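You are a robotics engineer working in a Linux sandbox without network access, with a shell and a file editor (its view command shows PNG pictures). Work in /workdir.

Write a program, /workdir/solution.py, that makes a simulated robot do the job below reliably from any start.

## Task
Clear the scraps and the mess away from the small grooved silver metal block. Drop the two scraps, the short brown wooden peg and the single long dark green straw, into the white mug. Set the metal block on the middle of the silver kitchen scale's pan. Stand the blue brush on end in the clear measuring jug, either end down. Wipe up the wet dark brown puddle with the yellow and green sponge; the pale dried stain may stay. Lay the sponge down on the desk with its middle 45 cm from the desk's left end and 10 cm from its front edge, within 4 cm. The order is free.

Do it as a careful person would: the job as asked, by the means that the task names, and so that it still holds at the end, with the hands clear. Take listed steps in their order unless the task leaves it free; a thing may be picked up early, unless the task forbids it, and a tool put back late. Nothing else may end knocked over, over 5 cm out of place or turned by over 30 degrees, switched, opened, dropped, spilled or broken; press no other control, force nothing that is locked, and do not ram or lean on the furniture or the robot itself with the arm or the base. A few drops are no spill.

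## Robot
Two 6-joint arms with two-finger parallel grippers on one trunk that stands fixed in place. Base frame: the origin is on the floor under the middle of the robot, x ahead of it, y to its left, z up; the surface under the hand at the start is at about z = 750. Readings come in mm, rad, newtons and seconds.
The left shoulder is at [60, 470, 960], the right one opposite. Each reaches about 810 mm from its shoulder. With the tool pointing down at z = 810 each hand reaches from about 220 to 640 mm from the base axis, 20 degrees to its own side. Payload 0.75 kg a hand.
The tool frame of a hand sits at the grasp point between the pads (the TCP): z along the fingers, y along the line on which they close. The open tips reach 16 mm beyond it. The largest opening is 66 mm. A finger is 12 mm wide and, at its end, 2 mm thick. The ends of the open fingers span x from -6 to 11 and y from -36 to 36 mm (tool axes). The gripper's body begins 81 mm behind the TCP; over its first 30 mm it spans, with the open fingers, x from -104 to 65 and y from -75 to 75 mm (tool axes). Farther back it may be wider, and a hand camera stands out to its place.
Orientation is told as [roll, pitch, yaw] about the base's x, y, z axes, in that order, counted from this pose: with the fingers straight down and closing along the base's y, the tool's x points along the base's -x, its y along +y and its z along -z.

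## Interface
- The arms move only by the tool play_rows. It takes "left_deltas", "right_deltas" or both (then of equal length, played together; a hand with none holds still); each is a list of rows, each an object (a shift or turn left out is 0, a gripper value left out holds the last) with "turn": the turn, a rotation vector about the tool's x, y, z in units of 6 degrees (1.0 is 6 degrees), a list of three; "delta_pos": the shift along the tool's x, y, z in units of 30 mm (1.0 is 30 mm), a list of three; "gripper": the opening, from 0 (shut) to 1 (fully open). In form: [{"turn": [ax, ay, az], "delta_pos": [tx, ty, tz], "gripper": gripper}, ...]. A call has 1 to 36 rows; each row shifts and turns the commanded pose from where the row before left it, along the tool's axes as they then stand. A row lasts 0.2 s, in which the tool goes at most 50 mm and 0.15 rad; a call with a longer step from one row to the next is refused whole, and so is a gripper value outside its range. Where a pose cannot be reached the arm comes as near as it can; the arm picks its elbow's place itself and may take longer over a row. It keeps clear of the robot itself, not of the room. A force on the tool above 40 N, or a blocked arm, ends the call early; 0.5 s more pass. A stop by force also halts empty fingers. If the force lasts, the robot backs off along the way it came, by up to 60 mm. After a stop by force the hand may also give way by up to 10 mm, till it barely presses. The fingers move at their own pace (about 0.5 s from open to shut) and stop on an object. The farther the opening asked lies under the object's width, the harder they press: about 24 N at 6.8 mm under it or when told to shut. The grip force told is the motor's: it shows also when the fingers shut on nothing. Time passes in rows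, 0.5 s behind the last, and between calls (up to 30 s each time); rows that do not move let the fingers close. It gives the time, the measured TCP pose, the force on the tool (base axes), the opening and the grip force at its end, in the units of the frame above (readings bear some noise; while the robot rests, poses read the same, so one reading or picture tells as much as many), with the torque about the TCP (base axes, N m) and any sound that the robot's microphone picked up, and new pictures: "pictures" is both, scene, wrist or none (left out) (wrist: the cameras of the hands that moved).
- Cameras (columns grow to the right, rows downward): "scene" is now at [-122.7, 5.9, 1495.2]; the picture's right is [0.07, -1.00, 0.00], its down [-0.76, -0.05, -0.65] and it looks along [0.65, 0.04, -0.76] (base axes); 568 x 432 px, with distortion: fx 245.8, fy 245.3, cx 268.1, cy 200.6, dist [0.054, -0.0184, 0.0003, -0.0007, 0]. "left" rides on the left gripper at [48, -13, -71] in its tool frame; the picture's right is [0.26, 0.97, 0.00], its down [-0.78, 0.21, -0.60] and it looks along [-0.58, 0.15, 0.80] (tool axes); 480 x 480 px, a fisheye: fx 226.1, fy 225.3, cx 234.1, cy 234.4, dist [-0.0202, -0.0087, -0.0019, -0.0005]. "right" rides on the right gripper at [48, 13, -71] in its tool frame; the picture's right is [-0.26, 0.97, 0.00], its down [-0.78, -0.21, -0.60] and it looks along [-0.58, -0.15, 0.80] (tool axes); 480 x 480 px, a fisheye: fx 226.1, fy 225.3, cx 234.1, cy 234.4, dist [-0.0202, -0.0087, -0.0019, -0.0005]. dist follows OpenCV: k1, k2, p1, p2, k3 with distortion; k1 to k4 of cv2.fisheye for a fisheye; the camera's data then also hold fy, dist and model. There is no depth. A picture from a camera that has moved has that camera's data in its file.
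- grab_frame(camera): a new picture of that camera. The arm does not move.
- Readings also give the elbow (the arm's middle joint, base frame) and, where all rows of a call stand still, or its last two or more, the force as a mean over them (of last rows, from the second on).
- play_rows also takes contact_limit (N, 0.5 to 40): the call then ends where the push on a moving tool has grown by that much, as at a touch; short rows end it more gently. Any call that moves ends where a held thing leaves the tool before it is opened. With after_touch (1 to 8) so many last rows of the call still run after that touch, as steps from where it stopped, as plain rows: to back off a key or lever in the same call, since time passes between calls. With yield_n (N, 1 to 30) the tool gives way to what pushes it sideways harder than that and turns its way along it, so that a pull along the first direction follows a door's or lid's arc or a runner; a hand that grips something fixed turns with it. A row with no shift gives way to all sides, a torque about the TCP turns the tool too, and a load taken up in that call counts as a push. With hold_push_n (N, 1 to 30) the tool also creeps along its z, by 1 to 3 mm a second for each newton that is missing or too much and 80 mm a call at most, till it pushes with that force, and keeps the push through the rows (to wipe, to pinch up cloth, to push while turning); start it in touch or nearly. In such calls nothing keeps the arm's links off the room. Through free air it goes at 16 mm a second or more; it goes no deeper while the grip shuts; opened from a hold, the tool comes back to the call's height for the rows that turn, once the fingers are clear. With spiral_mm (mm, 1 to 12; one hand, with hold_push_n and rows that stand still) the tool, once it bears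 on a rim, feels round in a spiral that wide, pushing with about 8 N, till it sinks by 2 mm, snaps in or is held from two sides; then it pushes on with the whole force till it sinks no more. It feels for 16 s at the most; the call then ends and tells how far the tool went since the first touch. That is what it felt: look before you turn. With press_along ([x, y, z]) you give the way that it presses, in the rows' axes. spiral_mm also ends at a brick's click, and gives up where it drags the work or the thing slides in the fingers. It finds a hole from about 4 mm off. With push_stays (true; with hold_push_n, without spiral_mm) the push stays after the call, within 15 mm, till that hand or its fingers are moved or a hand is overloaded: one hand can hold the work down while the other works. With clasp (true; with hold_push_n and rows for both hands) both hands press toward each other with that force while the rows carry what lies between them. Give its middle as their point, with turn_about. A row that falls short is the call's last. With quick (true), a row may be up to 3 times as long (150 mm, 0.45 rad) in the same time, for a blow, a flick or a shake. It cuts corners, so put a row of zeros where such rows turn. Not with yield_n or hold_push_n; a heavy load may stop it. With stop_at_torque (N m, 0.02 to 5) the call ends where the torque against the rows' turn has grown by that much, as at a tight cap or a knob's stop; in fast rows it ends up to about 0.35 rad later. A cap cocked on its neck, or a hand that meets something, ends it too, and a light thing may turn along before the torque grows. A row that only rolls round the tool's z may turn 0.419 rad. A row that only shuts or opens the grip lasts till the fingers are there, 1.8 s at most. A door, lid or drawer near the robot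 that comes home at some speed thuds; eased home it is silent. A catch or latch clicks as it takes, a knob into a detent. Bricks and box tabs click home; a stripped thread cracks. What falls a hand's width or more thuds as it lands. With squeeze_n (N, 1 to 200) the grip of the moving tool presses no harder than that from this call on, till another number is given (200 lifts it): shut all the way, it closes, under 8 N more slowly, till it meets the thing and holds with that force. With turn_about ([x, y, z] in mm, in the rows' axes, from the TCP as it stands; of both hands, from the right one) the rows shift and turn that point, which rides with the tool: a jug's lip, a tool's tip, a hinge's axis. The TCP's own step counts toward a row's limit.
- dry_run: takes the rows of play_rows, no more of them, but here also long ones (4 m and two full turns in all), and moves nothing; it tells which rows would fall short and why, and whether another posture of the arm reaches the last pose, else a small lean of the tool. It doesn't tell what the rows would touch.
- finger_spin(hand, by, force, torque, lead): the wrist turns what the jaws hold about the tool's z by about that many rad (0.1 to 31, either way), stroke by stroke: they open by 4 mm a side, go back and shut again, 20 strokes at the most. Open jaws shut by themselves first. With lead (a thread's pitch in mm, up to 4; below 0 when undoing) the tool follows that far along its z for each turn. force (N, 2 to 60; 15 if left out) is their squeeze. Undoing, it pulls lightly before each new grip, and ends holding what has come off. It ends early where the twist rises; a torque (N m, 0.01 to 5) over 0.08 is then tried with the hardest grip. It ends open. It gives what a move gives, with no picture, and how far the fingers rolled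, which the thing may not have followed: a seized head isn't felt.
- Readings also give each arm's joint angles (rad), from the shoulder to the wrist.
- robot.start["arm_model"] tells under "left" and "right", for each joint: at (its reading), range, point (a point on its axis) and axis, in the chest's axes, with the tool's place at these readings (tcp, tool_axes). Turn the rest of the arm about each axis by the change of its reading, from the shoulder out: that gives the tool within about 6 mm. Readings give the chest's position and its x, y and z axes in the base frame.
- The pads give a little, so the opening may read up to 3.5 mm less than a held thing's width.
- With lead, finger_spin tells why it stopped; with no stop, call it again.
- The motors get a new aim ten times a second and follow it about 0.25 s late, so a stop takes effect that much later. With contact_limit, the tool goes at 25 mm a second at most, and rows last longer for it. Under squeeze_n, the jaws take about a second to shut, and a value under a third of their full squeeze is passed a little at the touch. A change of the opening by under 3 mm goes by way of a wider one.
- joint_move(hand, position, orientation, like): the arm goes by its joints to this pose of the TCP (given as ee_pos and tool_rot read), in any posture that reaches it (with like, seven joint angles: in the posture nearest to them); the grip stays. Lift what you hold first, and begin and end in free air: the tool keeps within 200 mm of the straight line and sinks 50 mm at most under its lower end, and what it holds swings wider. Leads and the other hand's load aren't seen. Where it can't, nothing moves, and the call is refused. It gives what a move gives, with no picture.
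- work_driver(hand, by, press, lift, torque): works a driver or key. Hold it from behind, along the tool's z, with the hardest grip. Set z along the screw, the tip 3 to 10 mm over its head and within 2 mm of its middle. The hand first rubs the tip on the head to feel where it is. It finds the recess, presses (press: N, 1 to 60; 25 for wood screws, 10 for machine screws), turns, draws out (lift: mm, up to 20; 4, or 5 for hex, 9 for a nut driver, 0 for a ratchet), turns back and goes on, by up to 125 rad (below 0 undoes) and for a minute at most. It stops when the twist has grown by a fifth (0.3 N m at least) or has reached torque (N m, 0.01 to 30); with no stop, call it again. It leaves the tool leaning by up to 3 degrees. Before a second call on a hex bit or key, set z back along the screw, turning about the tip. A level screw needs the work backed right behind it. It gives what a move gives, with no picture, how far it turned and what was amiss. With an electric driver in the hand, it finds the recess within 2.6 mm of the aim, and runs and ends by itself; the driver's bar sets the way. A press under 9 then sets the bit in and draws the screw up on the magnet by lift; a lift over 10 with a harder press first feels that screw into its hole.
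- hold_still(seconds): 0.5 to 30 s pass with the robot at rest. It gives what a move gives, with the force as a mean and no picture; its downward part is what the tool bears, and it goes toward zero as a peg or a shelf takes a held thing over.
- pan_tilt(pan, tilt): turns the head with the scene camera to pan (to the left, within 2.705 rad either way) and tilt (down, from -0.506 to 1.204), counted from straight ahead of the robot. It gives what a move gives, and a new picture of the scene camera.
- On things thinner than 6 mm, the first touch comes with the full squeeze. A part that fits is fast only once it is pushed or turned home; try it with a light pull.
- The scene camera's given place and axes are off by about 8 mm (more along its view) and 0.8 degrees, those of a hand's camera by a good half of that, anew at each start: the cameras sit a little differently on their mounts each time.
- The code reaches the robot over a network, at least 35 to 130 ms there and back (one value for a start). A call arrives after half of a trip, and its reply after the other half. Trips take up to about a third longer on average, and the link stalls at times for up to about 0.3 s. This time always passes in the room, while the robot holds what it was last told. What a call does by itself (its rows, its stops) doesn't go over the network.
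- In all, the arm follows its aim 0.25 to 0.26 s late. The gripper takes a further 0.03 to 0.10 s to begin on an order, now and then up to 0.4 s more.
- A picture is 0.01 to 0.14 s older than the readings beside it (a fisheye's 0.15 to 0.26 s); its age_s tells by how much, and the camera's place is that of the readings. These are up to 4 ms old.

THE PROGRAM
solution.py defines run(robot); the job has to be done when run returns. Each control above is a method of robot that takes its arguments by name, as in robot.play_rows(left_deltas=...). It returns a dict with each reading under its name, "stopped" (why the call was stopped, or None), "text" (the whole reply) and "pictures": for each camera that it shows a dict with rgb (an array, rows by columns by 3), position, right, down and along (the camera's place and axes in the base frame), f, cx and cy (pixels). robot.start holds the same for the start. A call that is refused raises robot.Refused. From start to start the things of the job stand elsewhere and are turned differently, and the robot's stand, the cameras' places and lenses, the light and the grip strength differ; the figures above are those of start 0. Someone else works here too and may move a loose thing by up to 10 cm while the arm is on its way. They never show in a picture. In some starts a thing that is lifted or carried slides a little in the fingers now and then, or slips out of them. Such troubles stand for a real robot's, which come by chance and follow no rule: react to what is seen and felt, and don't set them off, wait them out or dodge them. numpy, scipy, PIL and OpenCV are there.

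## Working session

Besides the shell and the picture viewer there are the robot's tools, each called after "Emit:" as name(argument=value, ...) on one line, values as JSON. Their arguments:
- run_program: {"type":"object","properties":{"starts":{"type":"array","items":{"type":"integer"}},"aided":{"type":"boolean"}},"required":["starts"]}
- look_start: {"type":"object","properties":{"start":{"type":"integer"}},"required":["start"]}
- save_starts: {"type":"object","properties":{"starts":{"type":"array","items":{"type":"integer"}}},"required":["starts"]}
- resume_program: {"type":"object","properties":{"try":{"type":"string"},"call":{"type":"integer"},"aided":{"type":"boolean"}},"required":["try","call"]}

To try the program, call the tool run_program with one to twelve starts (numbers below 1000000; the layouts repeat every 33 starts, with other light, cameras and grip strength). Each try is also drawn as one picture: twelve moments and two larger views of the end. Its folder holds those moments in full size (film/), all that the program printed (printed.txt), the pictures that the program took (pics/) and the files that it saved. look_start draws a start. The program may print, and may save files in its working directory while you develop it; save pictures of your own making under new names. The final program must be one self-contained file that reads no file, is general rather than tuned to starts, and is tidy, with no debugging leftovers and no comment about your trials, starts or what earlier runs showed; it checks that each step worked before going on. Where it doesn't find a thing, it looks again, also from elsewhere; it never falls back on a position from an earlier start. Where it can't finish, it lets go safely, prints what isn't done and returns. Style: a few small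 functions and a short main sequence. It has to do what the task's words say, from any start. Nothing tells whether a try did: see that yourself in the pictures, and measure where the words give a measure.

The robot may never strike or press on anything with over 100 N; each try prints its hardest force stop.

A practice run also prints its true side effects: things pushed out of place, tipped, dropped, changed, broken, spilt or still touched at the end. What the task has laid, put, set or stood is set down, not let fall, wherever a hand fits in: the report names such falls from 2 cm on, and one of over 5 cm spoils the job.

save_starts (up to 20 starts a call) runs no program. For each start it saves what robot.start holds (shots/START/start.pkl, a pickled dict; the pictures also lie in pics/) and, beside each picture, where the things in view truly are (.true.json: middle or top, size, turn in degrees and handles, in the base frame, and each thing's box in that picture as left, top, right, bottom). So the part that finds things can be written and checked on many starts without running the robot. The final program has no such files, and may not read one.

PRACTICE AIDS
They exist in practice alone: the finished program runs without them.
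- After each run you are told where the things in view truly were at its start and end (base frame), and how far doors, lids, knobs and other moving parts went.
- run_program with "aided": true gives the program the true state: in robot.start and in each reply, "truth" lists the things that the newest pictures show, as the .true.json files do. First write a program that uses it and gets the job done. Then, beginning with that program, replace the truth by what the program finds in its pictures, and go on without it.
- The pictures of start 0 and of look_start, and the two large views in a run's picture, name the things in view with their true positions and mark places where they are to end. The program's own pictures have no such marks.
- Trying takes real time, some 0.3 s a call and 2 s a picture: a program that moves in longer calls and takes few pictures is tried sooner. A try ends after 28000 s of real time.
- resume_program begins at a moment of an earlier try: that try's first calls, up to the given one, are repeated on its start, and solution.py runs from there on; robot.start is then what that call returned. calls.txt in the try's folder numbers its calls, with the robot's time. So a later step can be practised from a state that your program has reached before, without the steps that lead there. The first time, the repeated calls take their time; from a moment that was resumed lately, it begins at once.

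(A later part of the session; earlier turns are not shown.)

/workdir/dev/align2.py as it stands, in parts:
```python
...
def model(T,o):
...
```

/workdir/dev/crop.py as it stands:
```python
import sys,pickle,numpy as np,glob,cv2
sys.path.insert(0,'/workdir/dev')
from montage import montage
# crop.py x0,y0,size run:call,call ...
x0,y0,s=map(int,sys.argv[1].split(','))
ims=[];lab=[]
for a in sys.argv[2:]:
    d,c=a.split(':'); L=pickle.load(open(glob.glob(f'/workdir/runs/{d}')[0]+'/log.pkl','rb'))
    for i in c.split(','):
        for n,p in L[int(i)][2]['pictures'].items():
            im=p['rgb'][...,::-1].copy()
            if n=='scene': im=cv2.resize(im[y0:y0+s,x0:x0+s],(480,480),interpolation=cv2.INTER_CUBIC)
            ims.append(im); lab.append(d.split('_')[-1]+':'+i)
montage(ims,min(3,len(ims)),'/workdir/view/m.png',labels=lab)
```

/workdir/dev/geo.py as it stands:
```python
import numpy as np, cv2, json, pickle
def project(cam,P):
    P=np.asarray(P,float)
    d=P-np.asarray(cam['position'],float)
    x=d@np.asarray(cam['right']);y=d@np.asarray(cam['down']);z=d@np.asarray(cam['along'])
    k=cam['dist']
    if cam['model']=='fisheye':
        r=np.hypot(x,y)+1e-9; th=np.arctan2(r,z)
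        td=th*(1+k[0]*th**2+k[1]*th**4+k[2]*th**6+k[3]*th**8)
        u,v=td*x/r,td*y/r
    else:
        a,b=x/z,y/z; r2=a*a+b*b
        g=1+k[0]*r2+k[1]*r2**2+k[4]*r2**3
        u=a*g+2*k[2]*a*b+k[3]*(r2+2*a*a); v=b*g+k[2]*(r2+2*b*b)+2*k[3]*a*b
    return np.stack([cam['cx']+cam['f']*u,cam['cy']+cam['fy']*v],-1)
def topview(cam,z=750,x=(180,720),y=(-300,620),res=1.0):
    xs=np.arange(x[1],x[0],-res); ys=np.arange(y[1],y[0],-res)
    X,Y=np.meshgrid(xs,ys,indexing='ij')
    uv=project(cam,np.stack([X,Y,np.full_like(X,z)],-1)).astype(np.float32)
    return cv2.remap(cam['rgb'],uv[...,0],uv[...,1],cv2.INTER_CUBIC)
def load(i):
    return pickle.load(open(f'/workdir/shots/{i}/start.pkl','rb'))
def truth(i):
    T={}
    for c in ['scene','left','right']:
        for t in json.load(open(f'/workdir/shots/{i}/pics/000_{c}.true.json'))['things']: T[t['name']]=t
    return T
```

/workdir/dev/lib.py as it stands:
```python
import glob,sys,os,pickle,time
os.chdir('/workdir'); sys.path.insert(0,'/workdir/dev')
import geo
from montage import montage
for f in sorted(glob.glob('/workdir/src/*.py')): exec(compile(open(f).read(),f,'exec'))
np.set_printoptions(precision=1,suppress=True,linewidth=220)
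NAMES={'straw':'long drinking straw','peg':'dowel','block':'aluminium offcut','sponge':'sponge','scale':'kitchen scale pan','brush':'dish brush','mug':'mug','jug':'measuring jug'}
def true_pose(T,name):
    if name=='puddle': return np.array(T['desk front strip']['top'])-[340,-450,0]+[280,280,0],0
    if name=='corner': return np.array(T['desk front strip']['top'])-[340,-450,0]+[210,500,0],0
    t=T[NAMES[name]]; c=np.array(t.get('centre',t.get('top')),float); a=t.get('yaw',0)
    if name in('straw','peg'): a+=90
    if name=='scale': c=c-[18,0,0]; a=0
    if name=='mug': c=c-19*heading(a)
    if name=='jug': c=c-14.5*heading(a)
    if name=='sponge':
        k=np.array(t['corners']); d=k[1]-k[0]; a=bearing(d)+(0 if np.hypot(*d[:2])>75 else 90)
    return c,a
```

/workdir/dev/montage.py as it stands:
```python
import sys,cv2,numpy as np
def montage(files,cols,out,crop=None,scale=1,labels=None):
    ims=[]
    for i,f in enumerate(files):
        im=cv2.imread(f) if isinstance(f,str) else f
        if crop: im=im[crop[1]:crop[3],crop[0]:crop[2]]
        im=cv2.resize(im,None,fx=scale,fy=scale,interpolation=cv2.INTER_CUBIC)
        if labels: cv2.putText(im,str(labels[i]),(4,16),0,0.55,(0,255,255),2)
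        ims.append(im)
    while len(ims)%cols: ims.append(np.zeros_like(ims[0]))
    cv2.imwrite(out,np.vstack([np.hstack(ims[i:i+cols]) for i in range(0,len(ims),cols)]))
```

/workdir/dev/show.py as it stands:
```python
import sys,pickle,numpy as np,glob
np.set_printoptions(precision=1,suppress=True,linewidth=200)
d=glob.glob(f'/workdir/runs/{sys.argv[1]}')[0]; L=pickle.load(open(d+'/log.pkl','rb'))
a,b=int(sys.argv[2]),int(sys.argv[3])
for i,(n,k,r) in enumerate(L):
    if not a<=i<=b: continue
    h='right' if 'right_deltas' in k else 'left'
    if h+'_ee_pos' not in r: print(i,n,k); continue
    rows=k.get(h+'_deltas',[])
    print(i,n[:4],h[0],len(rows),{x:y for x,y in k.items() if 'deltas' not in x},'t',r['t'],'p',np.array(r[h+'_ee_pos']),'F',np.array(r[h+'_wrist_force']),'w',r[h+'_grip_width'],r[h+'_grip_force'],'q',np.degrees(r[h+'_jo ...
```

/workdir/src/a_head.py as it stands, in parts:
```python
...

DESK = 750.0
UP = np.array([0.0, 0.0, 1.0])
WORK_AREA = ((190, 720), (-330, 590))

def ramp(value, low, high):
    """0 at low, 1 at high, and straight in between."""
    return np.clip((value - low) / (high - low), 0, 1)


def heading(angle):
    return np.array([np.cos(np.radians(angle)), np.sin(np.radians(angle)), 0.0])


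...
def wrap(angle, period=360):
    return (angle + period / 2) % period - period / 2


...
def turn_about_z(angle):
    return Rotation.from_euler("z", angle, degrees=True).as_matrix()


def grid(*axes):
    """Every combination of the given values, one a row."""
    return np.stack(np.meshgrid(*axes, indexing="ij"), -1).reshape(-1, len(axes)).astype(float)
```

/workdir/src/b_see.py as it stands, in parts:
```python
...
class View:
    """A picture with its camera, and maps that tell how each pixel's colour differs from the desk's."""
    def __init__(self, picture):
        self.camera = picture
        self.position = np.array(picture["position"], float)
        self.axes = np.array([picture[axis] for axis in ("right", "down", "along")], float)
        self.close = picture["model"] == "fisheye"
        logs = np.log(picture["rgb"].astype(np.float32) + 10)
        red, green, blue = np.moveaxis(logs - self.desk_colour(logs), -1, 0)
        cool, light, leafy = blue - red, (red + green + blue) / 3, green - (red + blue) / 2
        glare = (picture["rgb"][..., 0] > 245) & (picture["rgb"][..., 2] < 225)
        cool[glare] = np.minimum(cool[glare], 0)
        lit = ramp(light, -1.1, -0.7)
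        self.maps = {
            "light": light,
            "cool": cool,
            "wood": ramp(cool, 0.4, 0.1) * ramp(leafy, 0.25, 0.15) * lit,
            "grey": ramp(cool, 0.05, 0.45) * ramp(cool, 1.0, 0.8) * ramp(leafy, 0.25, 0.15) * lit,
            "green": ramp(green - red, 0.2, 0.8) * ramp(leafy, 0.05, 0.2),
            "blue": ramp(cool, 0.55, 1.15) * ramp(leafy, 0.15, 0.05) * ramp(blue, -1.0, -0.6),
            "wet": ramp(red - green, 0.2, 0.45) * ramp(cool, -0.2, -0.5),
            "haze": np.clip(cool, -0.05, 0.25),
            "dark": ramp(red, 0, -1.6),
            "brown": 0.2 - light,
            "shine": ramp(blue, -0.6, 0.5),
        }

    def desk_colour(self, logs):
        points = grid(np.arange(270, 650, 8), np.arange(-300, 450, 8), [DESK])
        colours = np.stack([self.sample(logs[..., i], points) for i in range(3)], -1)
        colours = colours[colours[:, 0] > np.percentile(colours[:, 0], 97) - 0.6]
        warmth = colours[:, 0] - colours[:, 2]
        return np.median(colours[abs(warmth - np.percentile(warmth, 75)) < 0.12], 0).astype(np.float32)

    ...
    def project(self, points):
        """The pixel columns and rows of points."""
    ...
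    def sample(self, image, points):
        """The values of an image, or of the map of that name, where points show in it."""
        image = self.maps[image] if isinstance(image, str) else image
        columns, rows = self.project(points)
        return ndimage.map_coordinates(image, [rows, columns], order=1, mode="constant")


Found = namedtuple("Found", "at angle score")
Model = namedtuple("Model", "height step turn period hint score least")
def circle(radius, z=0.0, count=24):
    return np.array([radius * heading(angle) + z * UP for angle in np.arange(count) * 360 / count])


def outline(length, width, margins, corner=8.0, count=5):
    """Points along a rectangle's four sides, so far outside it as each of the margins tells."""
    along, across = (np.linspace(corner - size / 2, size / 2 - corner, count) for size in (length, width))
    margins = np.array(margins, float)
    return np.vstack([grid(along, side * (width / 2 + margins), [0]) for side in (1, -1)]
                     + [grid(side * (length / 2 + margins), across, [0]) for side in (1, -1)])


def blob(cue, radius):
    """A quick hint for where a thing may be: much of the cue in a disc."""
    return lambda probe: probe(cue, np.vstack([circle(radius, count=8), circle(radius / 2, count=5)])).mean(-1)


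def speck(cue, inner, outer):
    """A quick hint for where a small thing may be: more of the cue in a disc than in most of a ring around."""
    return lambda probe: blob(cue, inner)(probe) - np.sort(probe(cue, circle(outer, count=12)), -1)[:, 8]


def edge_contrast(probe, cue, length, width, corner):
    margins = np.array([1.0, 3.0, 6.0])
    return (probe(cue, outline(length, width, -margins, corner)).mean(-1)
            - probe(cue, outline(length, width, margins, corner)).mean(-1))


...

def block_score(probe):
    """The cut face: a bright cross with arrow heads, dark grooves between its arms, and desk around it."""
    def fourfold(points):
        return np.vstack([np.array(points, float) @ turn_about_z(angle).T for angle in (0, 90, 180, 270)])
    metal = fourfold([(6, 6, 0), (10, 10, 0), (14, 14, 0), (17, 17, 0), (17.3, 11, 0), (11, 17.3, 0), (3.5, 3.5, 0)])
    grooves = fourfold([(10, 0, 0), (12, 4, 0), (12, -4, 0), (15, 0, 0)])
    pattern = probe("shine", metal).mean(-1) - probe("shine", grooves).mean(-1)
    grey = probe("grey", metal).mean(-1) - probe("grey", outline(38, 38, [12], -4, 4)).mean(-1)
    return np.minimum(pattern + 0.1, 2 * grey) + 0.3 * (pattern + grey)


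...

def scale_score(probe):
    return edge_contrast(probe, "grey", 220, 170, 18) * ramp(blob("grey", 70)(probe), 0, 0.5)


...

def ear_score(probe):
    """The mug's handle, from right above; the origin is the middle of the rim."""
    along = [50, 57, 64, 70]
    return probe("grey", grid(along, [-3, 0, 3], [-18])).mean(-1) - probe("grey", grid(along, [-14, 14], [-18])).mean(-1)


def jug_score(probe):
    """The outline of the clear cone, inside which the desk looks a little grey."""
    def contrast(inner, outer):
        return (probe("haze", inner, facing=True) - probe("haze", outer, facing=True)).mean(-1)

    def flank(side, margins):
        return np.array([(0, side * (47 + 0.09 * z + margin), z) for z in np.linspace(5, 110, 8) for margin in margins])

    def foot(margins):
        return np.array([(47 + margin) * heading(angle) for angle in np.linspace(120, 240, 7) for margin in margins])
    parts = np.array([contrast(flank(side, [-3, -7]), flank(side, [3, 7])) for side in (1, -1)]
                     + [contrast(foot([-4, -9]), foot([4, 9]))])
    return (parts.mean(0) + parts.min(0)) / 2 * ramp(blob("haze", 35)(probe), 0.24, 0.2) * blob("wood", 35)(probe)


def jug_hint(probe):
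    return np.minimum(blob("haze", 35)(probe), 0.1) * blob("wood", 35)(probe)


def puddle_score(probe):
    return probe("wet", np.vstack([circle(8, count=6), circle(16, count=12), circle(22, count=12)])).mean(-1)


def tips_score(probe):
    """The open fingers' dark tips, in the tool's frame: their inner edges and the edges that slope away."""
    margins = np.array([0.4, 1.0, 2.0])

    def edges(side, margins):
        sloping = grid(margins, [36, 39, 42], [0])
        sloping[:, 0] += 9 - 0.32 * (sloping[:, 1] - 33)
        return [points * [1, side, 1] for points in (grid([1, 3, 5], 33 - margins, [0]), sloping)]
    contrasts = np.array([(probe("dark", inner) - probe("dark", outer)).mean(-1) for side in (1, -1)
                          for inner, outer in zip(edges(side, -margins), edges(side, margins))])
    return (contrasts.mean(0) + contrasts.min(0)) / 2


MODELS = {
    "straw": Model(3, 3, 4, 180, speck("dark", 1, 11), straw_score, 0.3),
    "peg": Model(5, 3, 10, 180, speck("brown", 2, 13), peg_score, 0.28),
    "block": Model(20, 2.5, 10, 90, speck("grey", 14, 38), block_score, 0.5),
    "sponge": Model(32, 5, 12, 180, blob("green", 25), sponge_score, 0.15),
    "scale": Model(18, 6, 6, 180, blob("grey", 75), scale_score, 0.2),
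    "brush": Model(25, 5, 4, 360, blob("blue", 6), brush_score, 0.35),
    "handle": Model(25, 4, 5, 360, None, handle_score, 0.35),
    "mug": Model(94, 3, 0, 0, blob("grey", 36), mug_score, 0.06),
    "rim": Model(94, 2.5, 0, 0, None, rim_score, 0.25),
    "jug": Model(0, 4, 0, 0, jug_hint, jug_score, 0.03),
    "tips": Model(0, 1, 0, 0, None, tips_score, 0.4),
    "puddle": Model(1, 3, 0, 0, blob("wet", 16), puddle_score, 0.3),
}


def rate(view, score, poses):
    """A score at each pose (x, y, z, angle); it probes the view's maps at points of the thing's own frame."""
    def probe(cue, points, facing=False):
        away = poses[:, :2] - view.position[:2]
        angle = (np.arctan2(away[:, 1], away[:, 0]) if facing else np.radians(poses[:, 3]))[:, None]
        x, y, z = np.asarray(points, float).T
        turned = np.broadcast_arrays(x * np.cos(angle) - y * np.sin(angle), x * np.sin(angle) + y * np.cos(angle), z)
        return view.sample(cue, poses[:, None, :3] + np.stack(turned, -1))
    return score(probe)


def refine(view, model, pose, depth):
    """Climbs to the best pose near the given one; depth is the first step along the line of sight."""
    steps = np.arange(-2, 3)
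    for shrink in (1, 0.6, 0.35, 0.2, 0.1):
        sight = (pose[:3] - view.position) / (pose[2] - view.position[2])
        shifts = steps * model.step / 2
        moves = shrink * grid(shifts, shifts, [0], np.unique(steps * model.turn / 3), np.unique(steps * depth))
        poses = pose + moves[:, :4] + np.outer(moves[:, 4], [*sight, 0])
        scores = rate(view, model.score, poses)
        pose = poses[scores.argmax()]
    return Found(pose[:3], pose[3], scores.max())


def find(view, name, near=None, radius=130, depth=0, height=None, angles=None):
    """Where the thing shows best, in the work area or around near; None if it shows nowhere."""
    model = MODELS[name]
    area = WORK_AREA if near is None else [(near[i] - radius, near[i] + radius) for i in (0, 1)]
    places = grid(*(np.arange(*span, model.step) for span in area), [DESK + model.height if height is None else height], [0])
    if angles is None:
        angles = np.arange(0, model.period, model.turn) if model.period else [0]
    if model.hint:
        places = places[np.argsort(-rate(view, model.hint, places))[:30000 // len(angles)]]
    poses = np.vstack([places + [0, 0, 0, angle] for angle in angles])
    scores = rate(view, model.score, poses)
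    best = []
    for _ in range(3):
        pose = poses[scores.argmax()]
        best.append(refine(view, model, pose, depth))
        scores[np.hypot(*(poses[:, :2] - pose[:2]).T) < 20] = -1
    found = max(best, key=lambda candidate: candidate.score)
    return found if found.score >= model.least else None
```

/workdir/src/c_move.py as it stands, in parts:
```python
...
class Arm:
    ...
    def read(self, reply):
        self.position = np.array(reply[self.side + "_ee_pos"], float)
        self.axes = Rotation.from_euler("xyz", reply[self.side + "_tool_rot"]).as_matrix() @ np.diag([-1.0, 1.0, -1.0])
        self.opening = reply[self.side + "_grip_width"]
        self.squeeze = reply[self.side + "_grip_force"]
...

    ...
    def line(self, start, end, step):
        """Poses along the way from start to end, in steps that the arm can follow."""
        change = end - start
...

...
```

```bash
cd /workdir && cat > dev/chk10.py <<'EOF'
from lib import *
import matplotlib
EOF
python dev/chk10.py 2>&1 | tail -1; cat > dev/chk10.py <<'EOF'
from lib import *
im=np.full((760,1000,3),255,np.uint8)
P=lambda p:(int(620-p[1]),int(880-p[0]))
cv2.rectangle(im,P((210,500)),P((870,-370)),(0,0,0))
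cv2.rectangle(im,P((270,-25)),P((490,-195)),(0,0,0)); cv2.circle(im,P((540,250)),30,(0,0,0)); cv2.circle(im,P((280,280)),28,(0,60,120),-1)
cv2.line(im,P((240,185)),P((240,-65)),(255,0,0),20); cv2.drawMarker(im,P((310,50)),(0,160,0))
for s in range(33):
    T=geo.truth(s); o=true_pose(T,'corner')[0]-[210,500,750]; o[2]=0
    for n,col,r in (('jug',(200,120,0),3),('mug',(0,0,220),3),('sponge',(0,170,0),3),('block',(90,90,90),3)):
        c,a=true_pose(T,n); c=c-o
        cv2.circle(im,P(c),4,col,-1); cv2.putText(im,str(s),P(c+[3,-4,0]),0,.35,col)
        if n in('jug','mug'): cv2.line(im,P(c),P(c+20*heading(a)),col)
cv2.imwrite('view/m.png',im)
EOF
cd dev && python chk10.py
```

```text
ModuleNotFoundError: No module named 'matplotlib'
```

View /workdir/view/m.png

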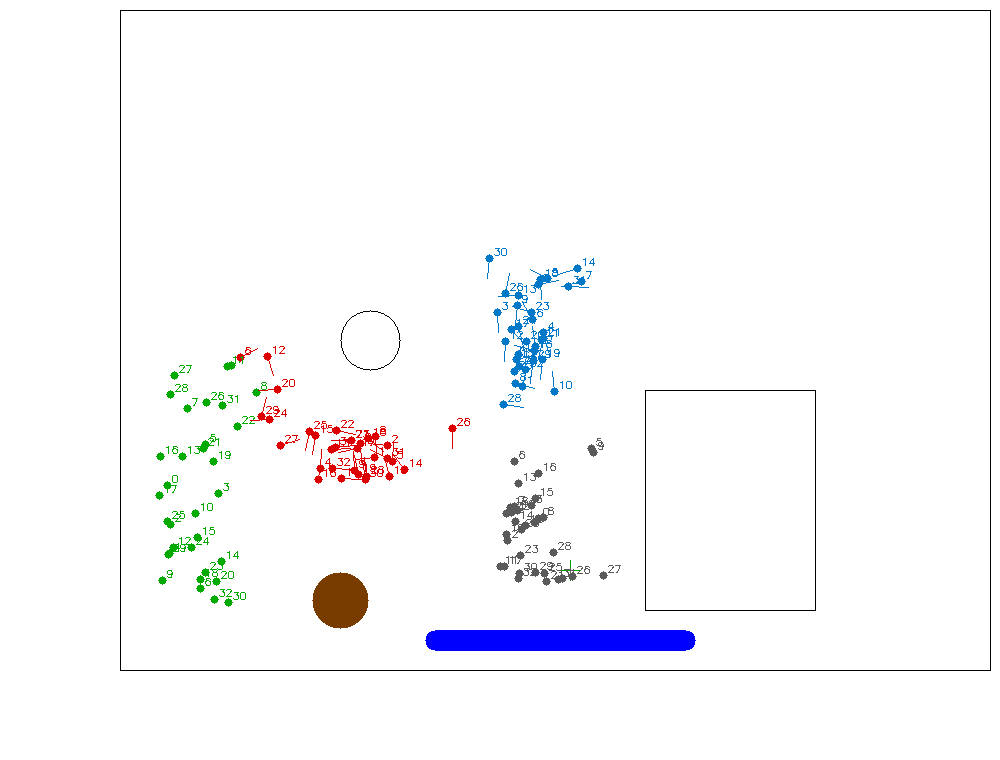

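```bash
cd /workdir/dev && cat > chk10.py <<'EOF'
from lib import *
R=[]
ims=[]
for s in range(73):
    T=geo.truth(s); v=View(geo.load(s)['pictures']['scene'])
    row=[]
    for n in('jug','mug'):
        c,a=true_pose(T,n); c[2]=750
        pts=c+grid([0],[-15,0,15],[0,20,40,60])
        row+=[v.sample('cool',pts).mean(),v.sample('light',pts).mean(),v.sample('shine',pts).mean()]
    R.append(row)
    if s<24:
        c,a=true_pose(T,'jug'); u,w=v.project(c); u,w=int(u),int(w)
        h=np.clip((v.maps['cool']+0.1)*600,0,255).astype(np.uint8)
        h=np.pad(h,60)[w+10:w+110,u+10:u+110]
        ims.append(cv2.cvtColor(cv2.resize(h,(200,200),interpolation=cv2.INTER_NEAREST),cv2.COLOR_GRAY2BGR))
R=np.array(R); np.set_printoptions(precision=2)
print(np.percentile(R,[0,5,25,50,75,95,100],axis=0))
montage(ims,6,'/workdir/view/m.png',labels=[str(i) for i in range(24)])
EOF
python chk10.py
```

```text
[[ 0.02 -0.32  0.37  0.24 -0.33  0.41]
 [ 0.1  -0.24  0.38  0.27 -0.18  0.54]
 [ 0.11 -0.21  0.41  0.32 -0.07  0.64]
 [ 0.12 -0.2   0.42  0.34 -0.01  0.71]
 [ 0.13 -0.18  0.45  0.35  0.08  0.78]
 [ 0.17 -0.15  0.48  0.36  0.11  0.82]
 [ 0.2  -0.11  0.5   0.38  0.16  0.86]]
```

View /workdir/view/m.png

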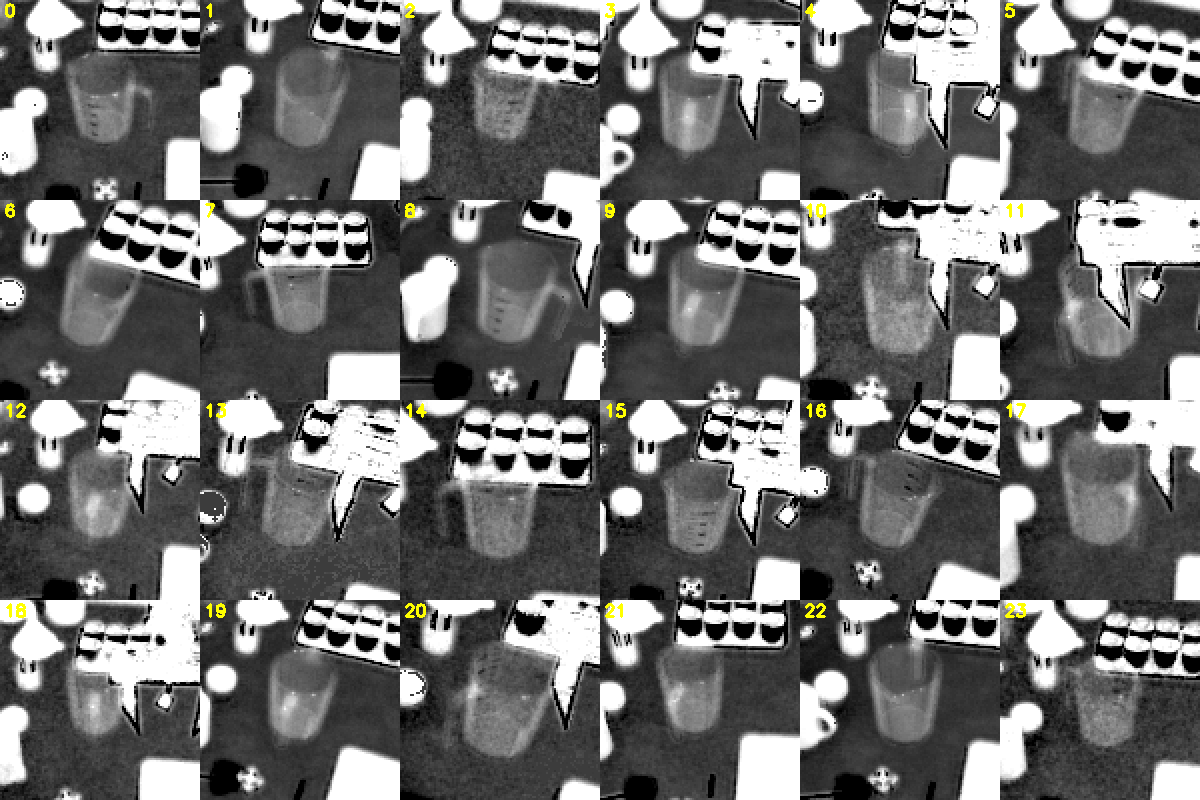

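```bash
cd /workdir && for r in runs/00[5-8]*; do echo $r; grep -h "picture \['scene" $r/notes.txt | tr '\n' ' '; echo; done
```

```text
runs/005_start0

runs/008_start0
#3 picture ['scene'] t 6.0 #19 picture ['scene'] t 35.8 #34 picture ['scene'] t 70.0 grep: runs/005_start0/notes.txt: No such file or directory
```

```bash
cd /workdir && ls runs; for r in runs/009* runs/010* runs/011*; do echo $r; grep -h "picture \['scene" $r/notes.txt | tr '\n' ' '; echo; done; python dev/crop.py 170,100,200 008_start0:34 012_start20:98,69,73
```

```text
003_start0
004_start0
004_start11
004_start12
004_start2
004_start5
004_start7
005_start0
008_start0
009_start20
010_start20
011_start20
012_start20
013_start20
014_start20
014_start5
runs/009_start20
#3 picture ['scene'] t 7.3 #33 picture ['scene'] t 49.8 #67 picture ['scene'] t 104.2 #92 picture ['scene'] t 145.1 #123 picture ['scene'] t 188.1 #147 picture ['scene'] t 220.3 
runs/010_start20
#3 picture ['scene'] t 7.3 #28 picture ['scene'] t  #32 picture ['scene'] t  #39 picture ['scene'] t 62.2 #75 picture ['scene'] t  #81 picture ['scene'] t 112.3 #104 picture ['scene'] t 152.2 
runs/011_start20
#3 picture ['scene'] t 7.3 
```

View /workdir/view/m.png

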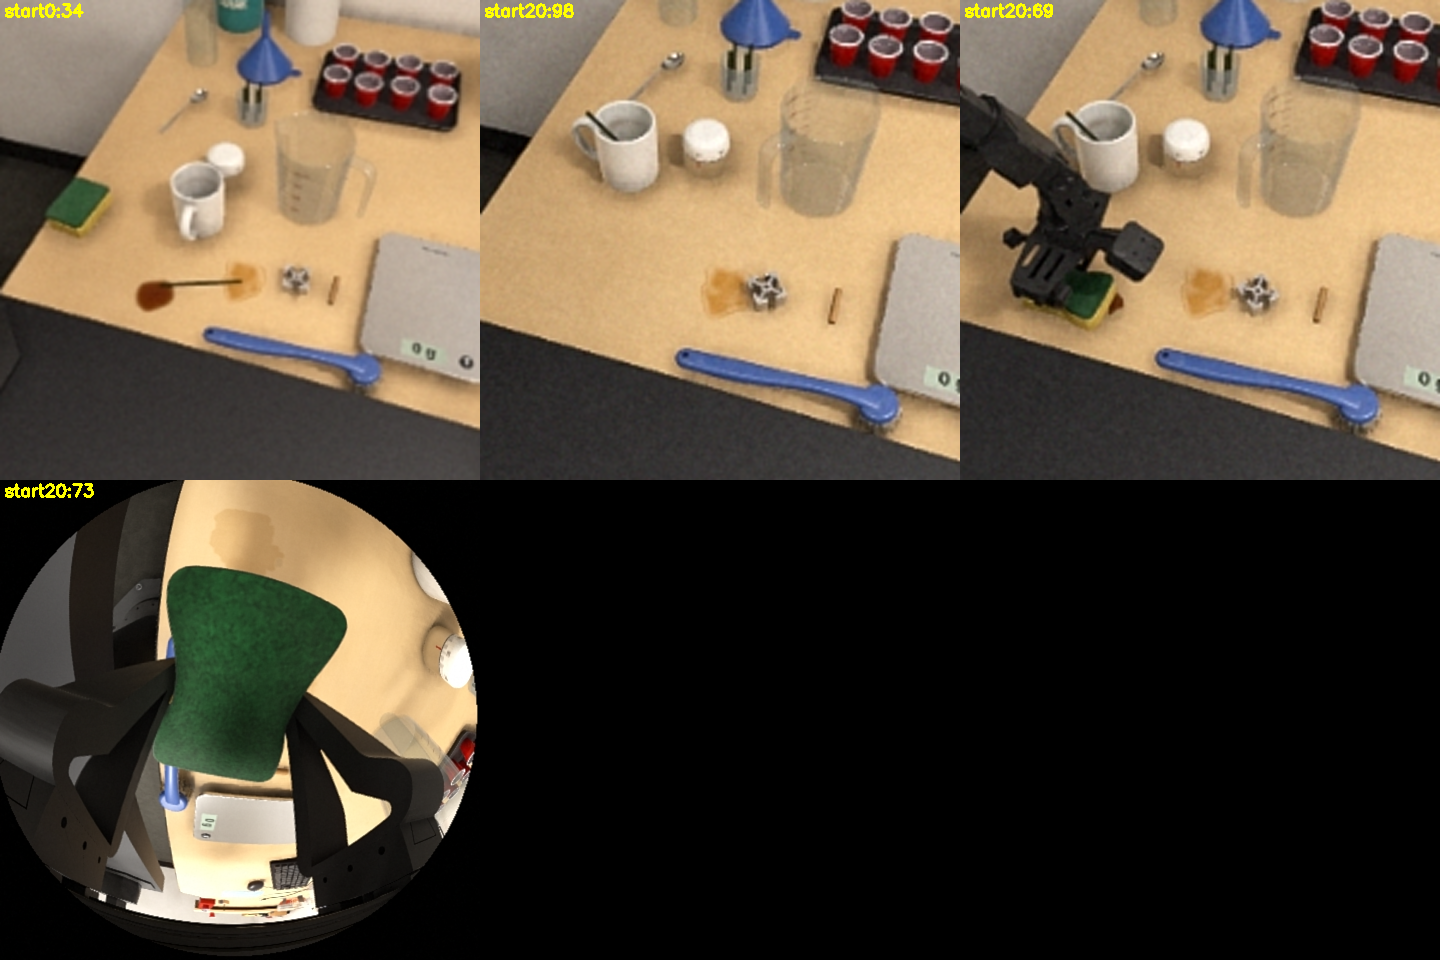

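```bash
cd /workdir && python dev/crop.py 260,150,110 009_start20:33,67,147; grep -n "scale" runs/009_start20/notes.txt | head; python dev/show.py 009_start20 18 33 | cut -c1-150
```

```text
6:   find scale [ 373.  -113.7  768. ] 0.4 0.55
26:   find scale [ 390.5 -108.7  768. ] 0.7 0.28 d [17.5  5.   0. ]
37:   find scale [ 373.3 -114.   768. ] 0.4 0.55
71:   find scale [ 372.7 -114.   768. ] 0.0 0.56
99:   find scale [ 373.9 -114.   768. ] -0.4 0.54
132:   find scale [ 373. -114.  768.] 0.2 0.56
159:   find scale [ 373.  -113.7  768. ] 0.2 0.56
18 play r 1 {} t 27.9 p [350.8  92.7 768.3] F [ -8.2 -15.4   8.7] w 60.1 0.2 q [64. 59. 53. -7. 49. 21.] 
19 play r 1 {} t 28.7 p [351.   92.8 768.3] F [-10.9 -20.5  13. ] w 60.1 0.0 q [64. 59. 53. -7. 49. 21.] 
20 play r 3 {'squeeze_n': 200} t 30.0 p [356.3  92.  768.2] F [ -9.3 -20.8   9.1] w 37.2 33.2 q [64. 59. 53. -8. 48. 21.] 
21 play r 13 {} t 33.2 p [ 391.4 -116.6  890.7] F [12.5 12.  -4.9] w 37.2 33.1 q [ 42.  22.  96.  16.  49. -47.] 
22 play r 3 {} t 34.4 p [ 394.4 -120.4  878.8] F [2.4 1.3 6. ] w 37.2 33.0 q [ 41.  22.  98.  18.  45. -51.] 
23 grab_frame {'camera': 'right'}
24 play r 4 {} t 36.1 p [ 411.  -113.4  804. ] F [1.8 3.  5.5] w 37.2 32.6 q [ 40.  33.  97.  23.  37. -57.] 
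25 play r 1 {} t 36.9 p [ 411.2 -113.3  794.5] F [1.7 1.1 5.1] w 37.2 33.1 q [ 40.  34.  97.  23.  36. -57.] 
26 play r 1 {} t 37.7 p [ 411.1 -113.5  791. ] F [ 1.1 -0.8  5.4] w 37.2 33.2 q [ 40.  34.  97.  23.  35. -58.] 
27 play r 1 {} t 38.4 p [ 411.2 -113.2  788.9] F [1.8 0.5 5.7] w 37.2 32.9 q [ 40.  34.  97.  24.  35. -58.] 
28 play r 1 {} t 39.2 p [ 411.  -113.3  786. ] F [1.7 0.5 6.4] w 37.2 33.0 q [ 40.  35.  97.  24.  34. -58.] 
29 play r 1 {} t 40.0 p [ 411.7 -112.3  786.1] F [-1.9 -1.8 11.2] w 37.2 32.7 q [ 40.  35.  97.  24.  34. -58.] 
30 play r 3 {'squeeze_n': 200} t 42.2 p [ 411.2 -112.3  786.4] F [4.2 3.3 0.5] w 66.0 0.0 q [ 40.  35.  97.  24.  34. -58.] 
31 play r 6 {} t 44.0 p [ 404.9 -118.5  839.5] F [ 0.5  0.4 -9.4] w 66.0 0.0 q [ 40.  28.  96.  19.  44. -52.] 
32 play r 21 {} t 48.7 p [ 252.4 -449.4 1077.5] F [10.2  2.3  5.1] w 66.0 0.2 q [  5. -31. 116.   1.  96.   5.] 
33 pan_ l 0 {'pan': 0.3, 'tilt': 0.92} t 49.8 p [ 250.4  600.5 1077.4] F [ 1.8  0.8 -0.2] w 66.0 0.1 q [-35. -24. 110.   0.  94. -35.] 
```

View /workdir/view/m.png

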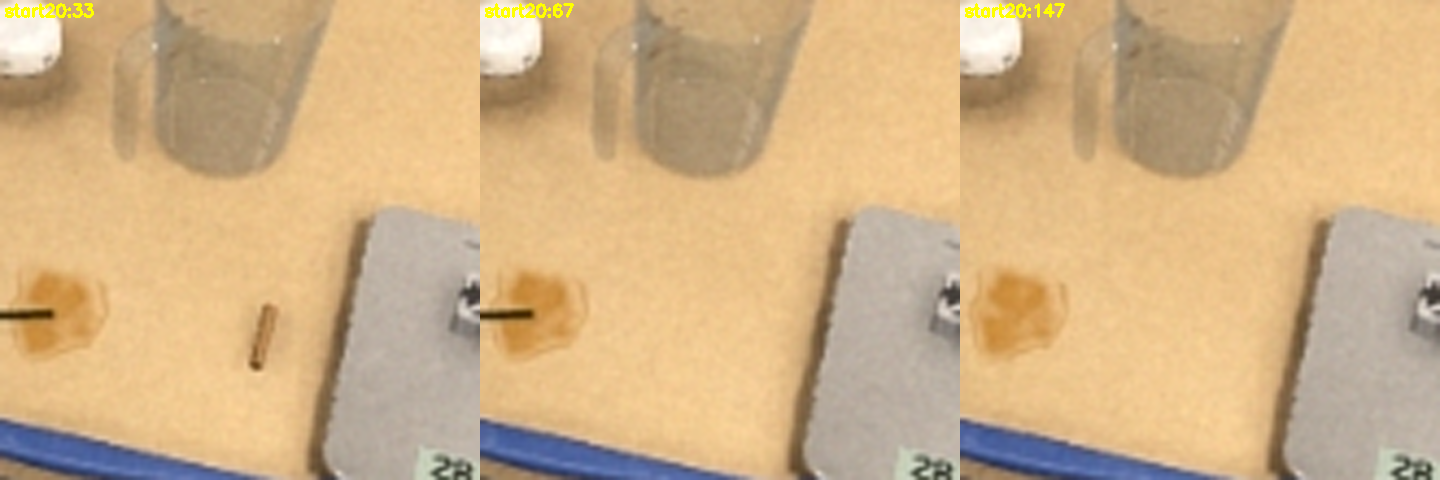

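```bash
cd /workdir && cp -r src src_v1 && python - <<'EOF'
import re
p='src/b_see.py'; s=open(p).read()
s=s.replace('''            "wet": ramp(red - green, 0.2, 0.45) * ramp(cool, -0.2, -0.5),
            "haze": np.clip(cool, -0.05, 0.25),
''','''            "yellow": ramp(leafy, 0.12, 0.28) * ramp(green - red, -0.04, 0.04) * ramp(red, -0.6, -0.4),
            "wet": ramp(red - green, 0.2, 0.4) * ramp(cool, -0.2, -0.5) * ramp(light, -0.3, -0.5),
            "haze": ramp(cool, 0.01, 0.12) * ramp(cool, 0.32, 0.24) * lit,
''')
a=s.index('def block_score'); b=s.index('def scale_score')
s=s[:a]+'''def fourfold(*points):
    return np.vstack([np.array([(x, y, 0) for x, y in points]) @ turn_about_z(angle).T for angle in (0, 90, 180, 270)])


METAL = fourfold((6, 6), (10, 10), (14, 14), (17, 17), (17.3, 11), (11, 17.3), (3.5, 3.5))
GROOVES = fourfold((10, 0), (12, 4), (12, -4), (15, 0))


def groove_score(probe):
    """The block's cut face: a bright cross with arrow heads, and dark grooves between its arms."""
    return probe("shine", METAL).mean(-1) - probe("shine", GROOVES).mean(-1)


def block_score(probe):
    pattern = groove_score(probe)
    grey = probe("grey", METAL).mean(-1) - probe("grey", outline(38, 38, [12], -4, 4)).mean(-1)
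    return np.minimum(pattern + 0.1, 2 * grey) + 0.3 * (pattern + grey)


def sponge_score(probe):
    """Green side up or, failing that, yellow side up."""
    return np.maximum(edge_contrast(probe, "green", 90, 60, 9),
                      edge_contrast(probe, "yellow", 90, 60, 9) * ramp(blob("yellow", 25)(probe), 0.5, 0.8))


def sponge_hint(probe):
    return blob("green", 25)(probe) + blob("yellow", 25)(probe)


'''+s[b:]
a=s.index('def ear_score'); b=s.index('def tips_score')
s=s[:a]+'''def jug_score(probe):
    """The outline of the clear cone, inside which the desk looks a little grey."""
    def contrast(inner, outer):
        return (probe("haze", inner, facing=True) - probe("haze", outer, facing=True)).mean(-1)

    def flank(side, margins):
        return np.array([(0, side * (47 + 0.09 * z + margin), z) for z in np.linspace(5, 110, 8) for margin in margins])

    def foot(margins):
        return np.array([(46 + margin) * heading(angle) for angle in np.linspace(120, 240, 7) for margin in margins])
    parts = np.array([contrast(flank(side, [-3, -7]), flank(side, [3, 7])) for side in (1, -1)]
                     + [contrast(foot([-4, -9]), foot([4, 9]))])
    return (2 * parts.mean(0) + parts.min(0)) / 3 * ramp(blob("haze", 35)(probe), 0.2, 0.6)


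def standing_score(probe):
    """The brush as it leans in the jug, toward +x; the origin is the middle of the jug."""
    return probe("blue", np.linspace([-20, 0, 30], [72, 0, 205], 16)).mean(-1)


def corner_score(probe):
    """The desk's front edge and its left end, from the corner where they meet."""
    def edges(margins):
        return grid(margins, np.linspace(-30, -520, 24), [0]), grid(np.linspace(30, 400, 18), np.negative(margins), [0])
    contrasts = np.array([(probe("wood", inner) - probe("wood", outer)).mean(-1)
                          for inner, outer in zip(edges([2, 6, 12]), edges([-2, -6, -12]))])
    return (contrasts.mean(0) + contrasts.min(0)) / 2


def corner_hint(probe):
    return (probe("wood", grid([15], [-100, -200, -300], [0])) - probe("wood", grid([-15], [-100, -200, -300], [0]))
            + probe("wood", grid([80, 160, 240], [-25], [0])) - probe("wood", grid([80, 160, 240], [25], [0]))).mean(-1)


'''+s[b:]
a=s.index('MODELS = {'); b=s.index('def rate(')
s=s[:a]+'''MODELS = {
    "straw": Model(3, 3, 4, 180, speck("dark", 1, 11), straw_score, 0.3),
    "peg": Model(5, 3, 10, 180, speck("brown", 2, 13), peg_score, 0.28),
    "block": Model(20, 2.5, 10, 90, speck("grey", 14, 38), block_score, 0.5),
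    "sponge": Model(32, 5, 12, 180, sponge_hint, sponge_score, 0.15),
    "brush": Model(25, 5, 4, 360, blob("blue", 6), brush_score, 0.35),
    "scale": Model(18, 6, 6, 180, blob("grey", 75), scale_score, 0.2),
    "mug": Model(RIM, 3, 0, 0, blob("grey", 36), mug_score, 0.06),
    "jug": Model(0, 4, 0, 0, blob("haze", 35), jug_score, 0.2),
    "desk's corner": Model(0, 6, 2, 24, corner_hint, corner_score, 0.3),
}
BLOCK_ON_PAN = Model(20, 2.5, 10, 90, None, groove_score, 0.2)
BRUSH_HANDLE = Model(25, 4, 5, 60, None, handle_score, 0.35)
BRUSH_IN_JUG = Model(0, 5, 8, 360, None, standing_score, 0.4)
MUG_FROM_ABOVE = Model(RIM, 2.5, 0, 0, None, rim_score, 0.25)
OPEN_TIPS = Model(0, 1, 0, 0, None, tips_score, 0.4)


def hanging_brush(spine):
    """A model of the brush's neck and head, from points along them, the last of which is the head's end."""
    beyond = spine[-1] + np.outer([8, 16], (spine[-1] - spine[0]) / np.linalg.norm(spine[-1] - spine[0]))

    def score(probe):
        body = probe("blue", spine) - np.maximum(*(probe("blue", spine + [0, side, 0]) for side in (16, -16)))
        return (body.mean(-1) + body[:, -3:].mean(-1)) / 2 - probe("blue", beyond).mean(-1) / 2
    return Model(0, 3, 0, 0, None, score, 0.25)


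'''+s[b:]
a=s.index('def refine(')
s=s[:a]+'''def refine(view, model, pose, depth):
    """Climbs to the best pose near the given one; depth is the first step along the line of sight."""
    steps = np.arange(-2, 3)
    for shrink in (1, 0.6, 0.35, 0.2, 0.1):
        sight = (pose[:3] - view.position) / (pose[2] - view.position[2])
        shifts = steps * model.step / 2
        moves = shrink * grid(shifts, shifts, [0], np.unique(steps * model.turn / 3), np.unique(steps * depth))
        poses = pose + moves[:, :4] + np.outer(moves[:, 4], [*sight, 0])
        scores = rate(view, model.score, poses)
        pose = poses[scores.argmax()]
    return Found(pose[:3] - model.height * UP, pose[3], scores.max())


def find(view, model, near=None, radius=130, angle=0, depth=0):
    """Where the thing stands, on the desk or around near and level with it; None if it shows nowhere."""
    area = WORK_AREA if near is None else [(near[i] - radius, near[i] + radius) for i in (0, 1)]
    level = DESK if near is None else near[2]
    places = grid(*(np.arange(*span, model.step) for span in area), [level + model.height], [angle])
    turns = np.arange(-model.period / 2, model.period / 2, model.turn) if model.period else [0]
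    if model.hint:
        places = places[np.argsort(-rate(view, model.hint, places))[:30000 // len(turns)]]
    poses = np.vstack([places + [0, 0, 0, turn] for turn in turns])
    scores = rate(view, model.score, poses)
    best = []
    for _ in range(3):
        pose = poses[scores.argmax()]
        best.append(refine(view, model, pose, depth))
        scores[np.hypot(*(poses[:, :2] - pose[:2]).T) < 20] = -1
    found = max(best, key=lambda candidate: candidate.score)
    return found if found.score >= model.least else None


def wet_places(view):
    """The points of the desk, 3 mm apart, that lie in wet patches larger than a drop."""
    xs, ys = np.arange(WORK_AREA[0][0], 620, 3), np.arange(*WORK_AREA[1], 3)
    places = grid(xs, ys, [DESK])
    patches = ndimage.label(view.sample("wet", places).reshape(len(xs), len(ys)) > 0.5)[0].ravel()
    return places[(patches > 0) & (np.bincount(patches)[patches] >= 8)]


'''
open(p,'w').write(s)
p='src/a_head.py'; s=open(p).read()
s=s.replace('DESK = 750.0\n','DESK = 750.0\nRIM = 94.0  # the mug\'s height\n')
open(p,'w').write(s)
EOF
cat > dev/t_scene.py <<'EOF'
from lib import *
from multiprocessing import Pool
names=sys.argv[2:] or list(MODELS)
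def tp(T,n): return true_pose(T,'corner' if n.startswith('desk') else n)
def one(i):
    T=geo.truth(i); v=View(geo.load(i)['pictures']['scene']); out={}
    for n in dict.fromkeys(['sponge','straw','scale','peg']+names):
        c,a=tp(T,n); c[2]=750
        t=time.time(); f=find(v,MODELS[n]) if n in names else find(v,MODELS[n],c,35)
        out[n]=(np.r_[(f.at-c)[:2],wrap(f.angle-a,MODELS[n].period or 1e-9),f.score,time.time()-t,c[:2]] if f else np.full(7,np.nan))
    K=np.array([out[n] for n in('sponge','straw','scale','peg')]); K=K[np.isfinite(K[:,0])]; z=K[:,5]+1j*K[:,6]; w=K[:,0]+1j*K[:,1]
    A=np.c_[z,np.ones(len(z))]; s=np.linalg.lstsq(A,w,rcond=None)[0]
    for n in out:
        e=out[n][0]+1j*out[n][1]-(s[0]*(out[n][5]+1j*out[n][6])+s[1]); out[n]=np.r_[e.real,e.imag,out[n][2:5],out[n][:2]]
    W=wet_places(v); c=tp(T,'puddle')[0]; d=np.hypot(*(W-c)[:,:2].T)
    out['wet']=(len(W),int((d>60).sum()))
    return out
ids=list(range(int(sys.argv[1])))
with Pool(2) as p: R=p.map(one,ids)
for n in names:
    E=np.array([r[n] for r in R]); bad=~(np.hypot(E[:,0],E[:,1])<15); G=E[~bad] if (~bad).any() else E
    print(f'{n:7s} mean',G[:,:3].mean(0),'sd',G[:,:3].std(0),'max',abs(G[:,:3]).max(0),'raw max',abs(G[:,5:]).max(0),'score %.2f/%.2f/%.2f'%(G[:,3].min(),np.median(G[:,3]),G[:,3].max()),'t %.1f'%G[:,4].mean(),'BAD',[(i,int(E[i,0]),int(E[i,1]),round(float(E[i,3]),2)) if E[i,0]==E[i,0] else i for i in np.where(bad)[0].tolist()][:12],bad.sum())
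print('wet',min(r['wet'][0] for r in R),max(r['wet'][0] for r in R),[(i,r['wet']) for i,r in enumerate(R) if r['wet'][1]])
EOF
cd dev && time python t_scene.py 73 jug "desk's corner" sponge
```

```text
jug     mean [ 2.7  0.3 -0. ] sd [3.4 1.8 0. ] max [11.2  6.7  0. ] raw max [27.3 22.3] score 0.35/0.54/0.66 t 0.4 BAD [(46, 15, 11, 0.25), (53, -224, -167, 0.25)] 2
desk's corner mean [5.1 4.2 0.3] sd [2.1 1.3 0.5] max [9.  8.  1.2] raw max [23.2 32.5] score 0.64/0.82/0.89 t 1.1 BAD [] 0
sponge  mean [-1.  -0.1  0.2] sd [0.3 0.5 1. ] max [1.7 1.4 3. ] raw max [26.  29.2] score 0.26/0.39/0.50 t 1.2 BAD [] 0
wet 182 255 [(1, (214, 13)), (4, (217, 8)), (7, (230, 9)), (13, (255, 39)), (15, (202, 11)), (42, (232, 3)), (47, (212, 10)), (67, (208, 8)), (68, (212, 10))]
real	2m43.564s
user	4m24.092s
sys	0m31.909s
```

```bash
cd /workdir/dev && cat > chk10.py <<'EOF'
from lib import *
ims=[];lab=[]
for s in (46,53,1,13,15,47):
    T=geo.truth(s); p=geo.load(s)['pictures']['scene']; v=View(p); W=wet_places(v); c=true_pose(T,'puddle')[0]
    far=W[np.hypot(*(W-c)[:,:2].T)>60]
    if len(far):
        o=c-[280,280,750]; print(s,len(far),(far.mean(0)-o),v.sample('light',far).mean(),v.sample('wet',far).mean())
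    u,w=v.project(np.array([430.,130,750])); u,w=int(u),int(w)
    im=np.pad(p['rgb'][...,::-1],((100,100),(100,100),(0,0)))[w+20:w+180,u+20:u+180]
    ims.append(cv2.resize(im,(400,400),interpolation=cv2.INTER_CUBIC)); lab.append(str(s))
montage(ims,3,'/workdir/view/m.png',labels=lab)
EOF
python chk10.py
```

```text
1 13 [338.5 160.6 750. ] -1.6539865 0.7096171
13 39 [436.3 131.  750. ] -1.7908734 0.76545894
15 11 [319.7 170.5 750. ] -1.4631622 0.6938368
47 10 [328.9 177.4 750. ] -1.5831965 0.7694596
```

View /workdir/view/m.png

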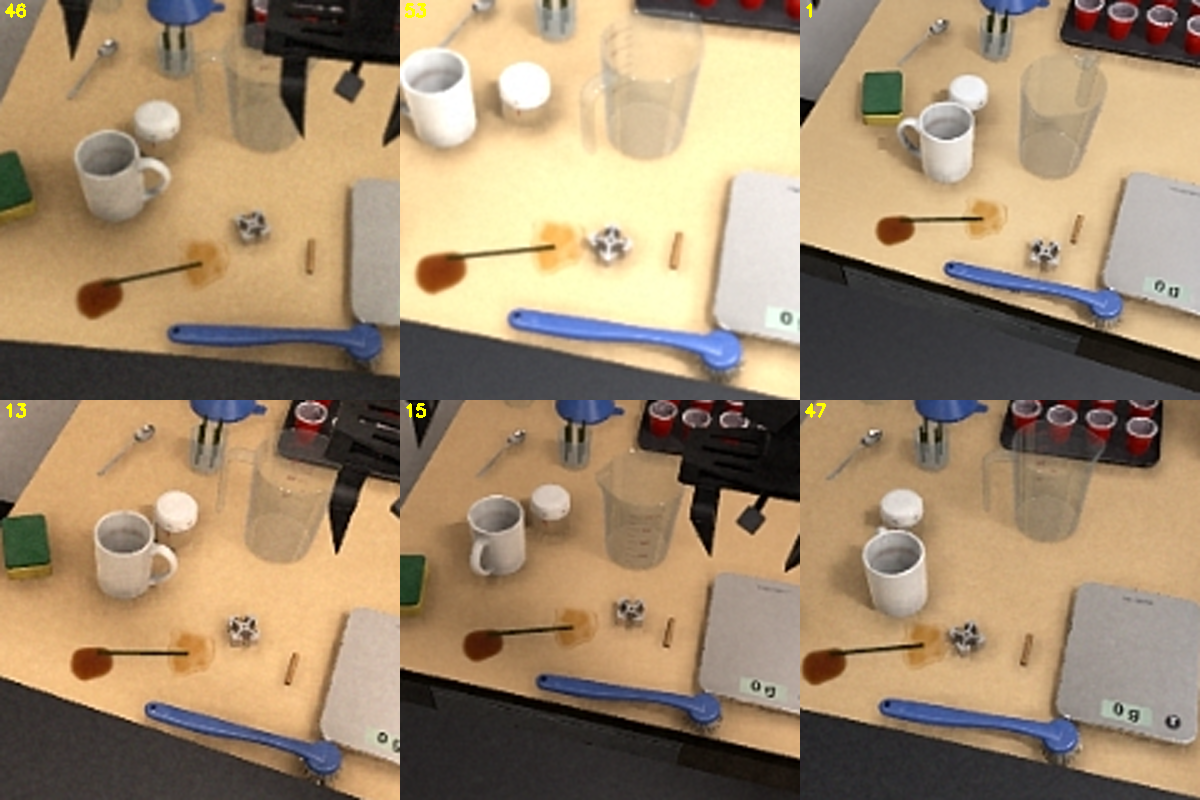

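```bash
cd /workdir/dev && cat > chk10.py <<'EOF'
from lib import *
rows=[]
for s in range(73):
    T=geo.truth(s); p=geo.load(s)['pictures']['scene']; v=View(p); c=true_pose(T,'jug')[0]; c[2]=750
    rgb=p['rgb'].astype(np.float32)
    f=lambda P:np.array([v.sample(rgb[...,i],P).mean() for i in range(3)])
    pts=grid(np.arange(270,650,8),np.arange(-300,450,8),[750]); col=np.stack([v.sample(rgb[...,i],pts) for i in range(3)],-1)
    w=v.sample('wood',pts)>0.9
    d=f(c+grid([-75,-65],[-20,0,20],[0])); j=f(c+grid([0],[-15,0,15],[0,20,40])); pu=f(true_pose(T,'puddle')[0]+circle(10))
    rows.append((s,(col[w,0]>250).mean(),d,j,pu,np.exp(v.desk_colour(np.log(rgb+10)))-10))
for r in sorted(rows,key=lambda r:-r[1])[:7]+rows[:3]: print(r[0],'%.2f'%r[1],*[x.round() for x in r[2:]])
print(sorted(round(float(np.log((r[4][0]+10)/(r[5][0]+10))),2) for r in rows)[::8])
EOF
python chk10.py
```

```text
53 0.74 [255. 253. 193.] [219. 195. 160.] [159.  90.  39.] [254. 239. 182.]
40 0.55 [254. 233. 172.] [194. 176. 141.] [129.  65.  19.] [252. 221. 164.]
32 0.50 [253. 218. 158.] [195. 166. 129.] [124.  62.  22.] [250. 203. 149.]
34 0.35 [255. 214. 147.] [191. 161. 118.] [114.  55.  16.] [226. 184. 124.]
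59 0.16 [223. 178. 123.] [176. 148. 110.] [108.  42.   7.] [227. 182. 126.]
20 0.13 [239. 199. 141.] [177. 152. 117.] [103.  43.  10.] [219. 180. 129.]
27 0.10 [245. 201. 134.] [181. 153. 111.] [105.  45.  11.] [225. 181. 120.]
0 0.00 [225. 181. 125.] [157. 132.  99.] [101.  39.   7.] [209. 167. 117.]
1 0.00 [234. 203. 155.] [172. 152. 124.] [137.  81.  40.] [221. 189. 143.]
2 0.00 [157. 129.  92.] [111.  95.  72.] [70. 27.  5.] [149. 122.  87.]
[-0.9, -0.78, -0.73, -0.71, -0.7, -0.67, -0.64, -0.58, -0.45, -0.21]
```

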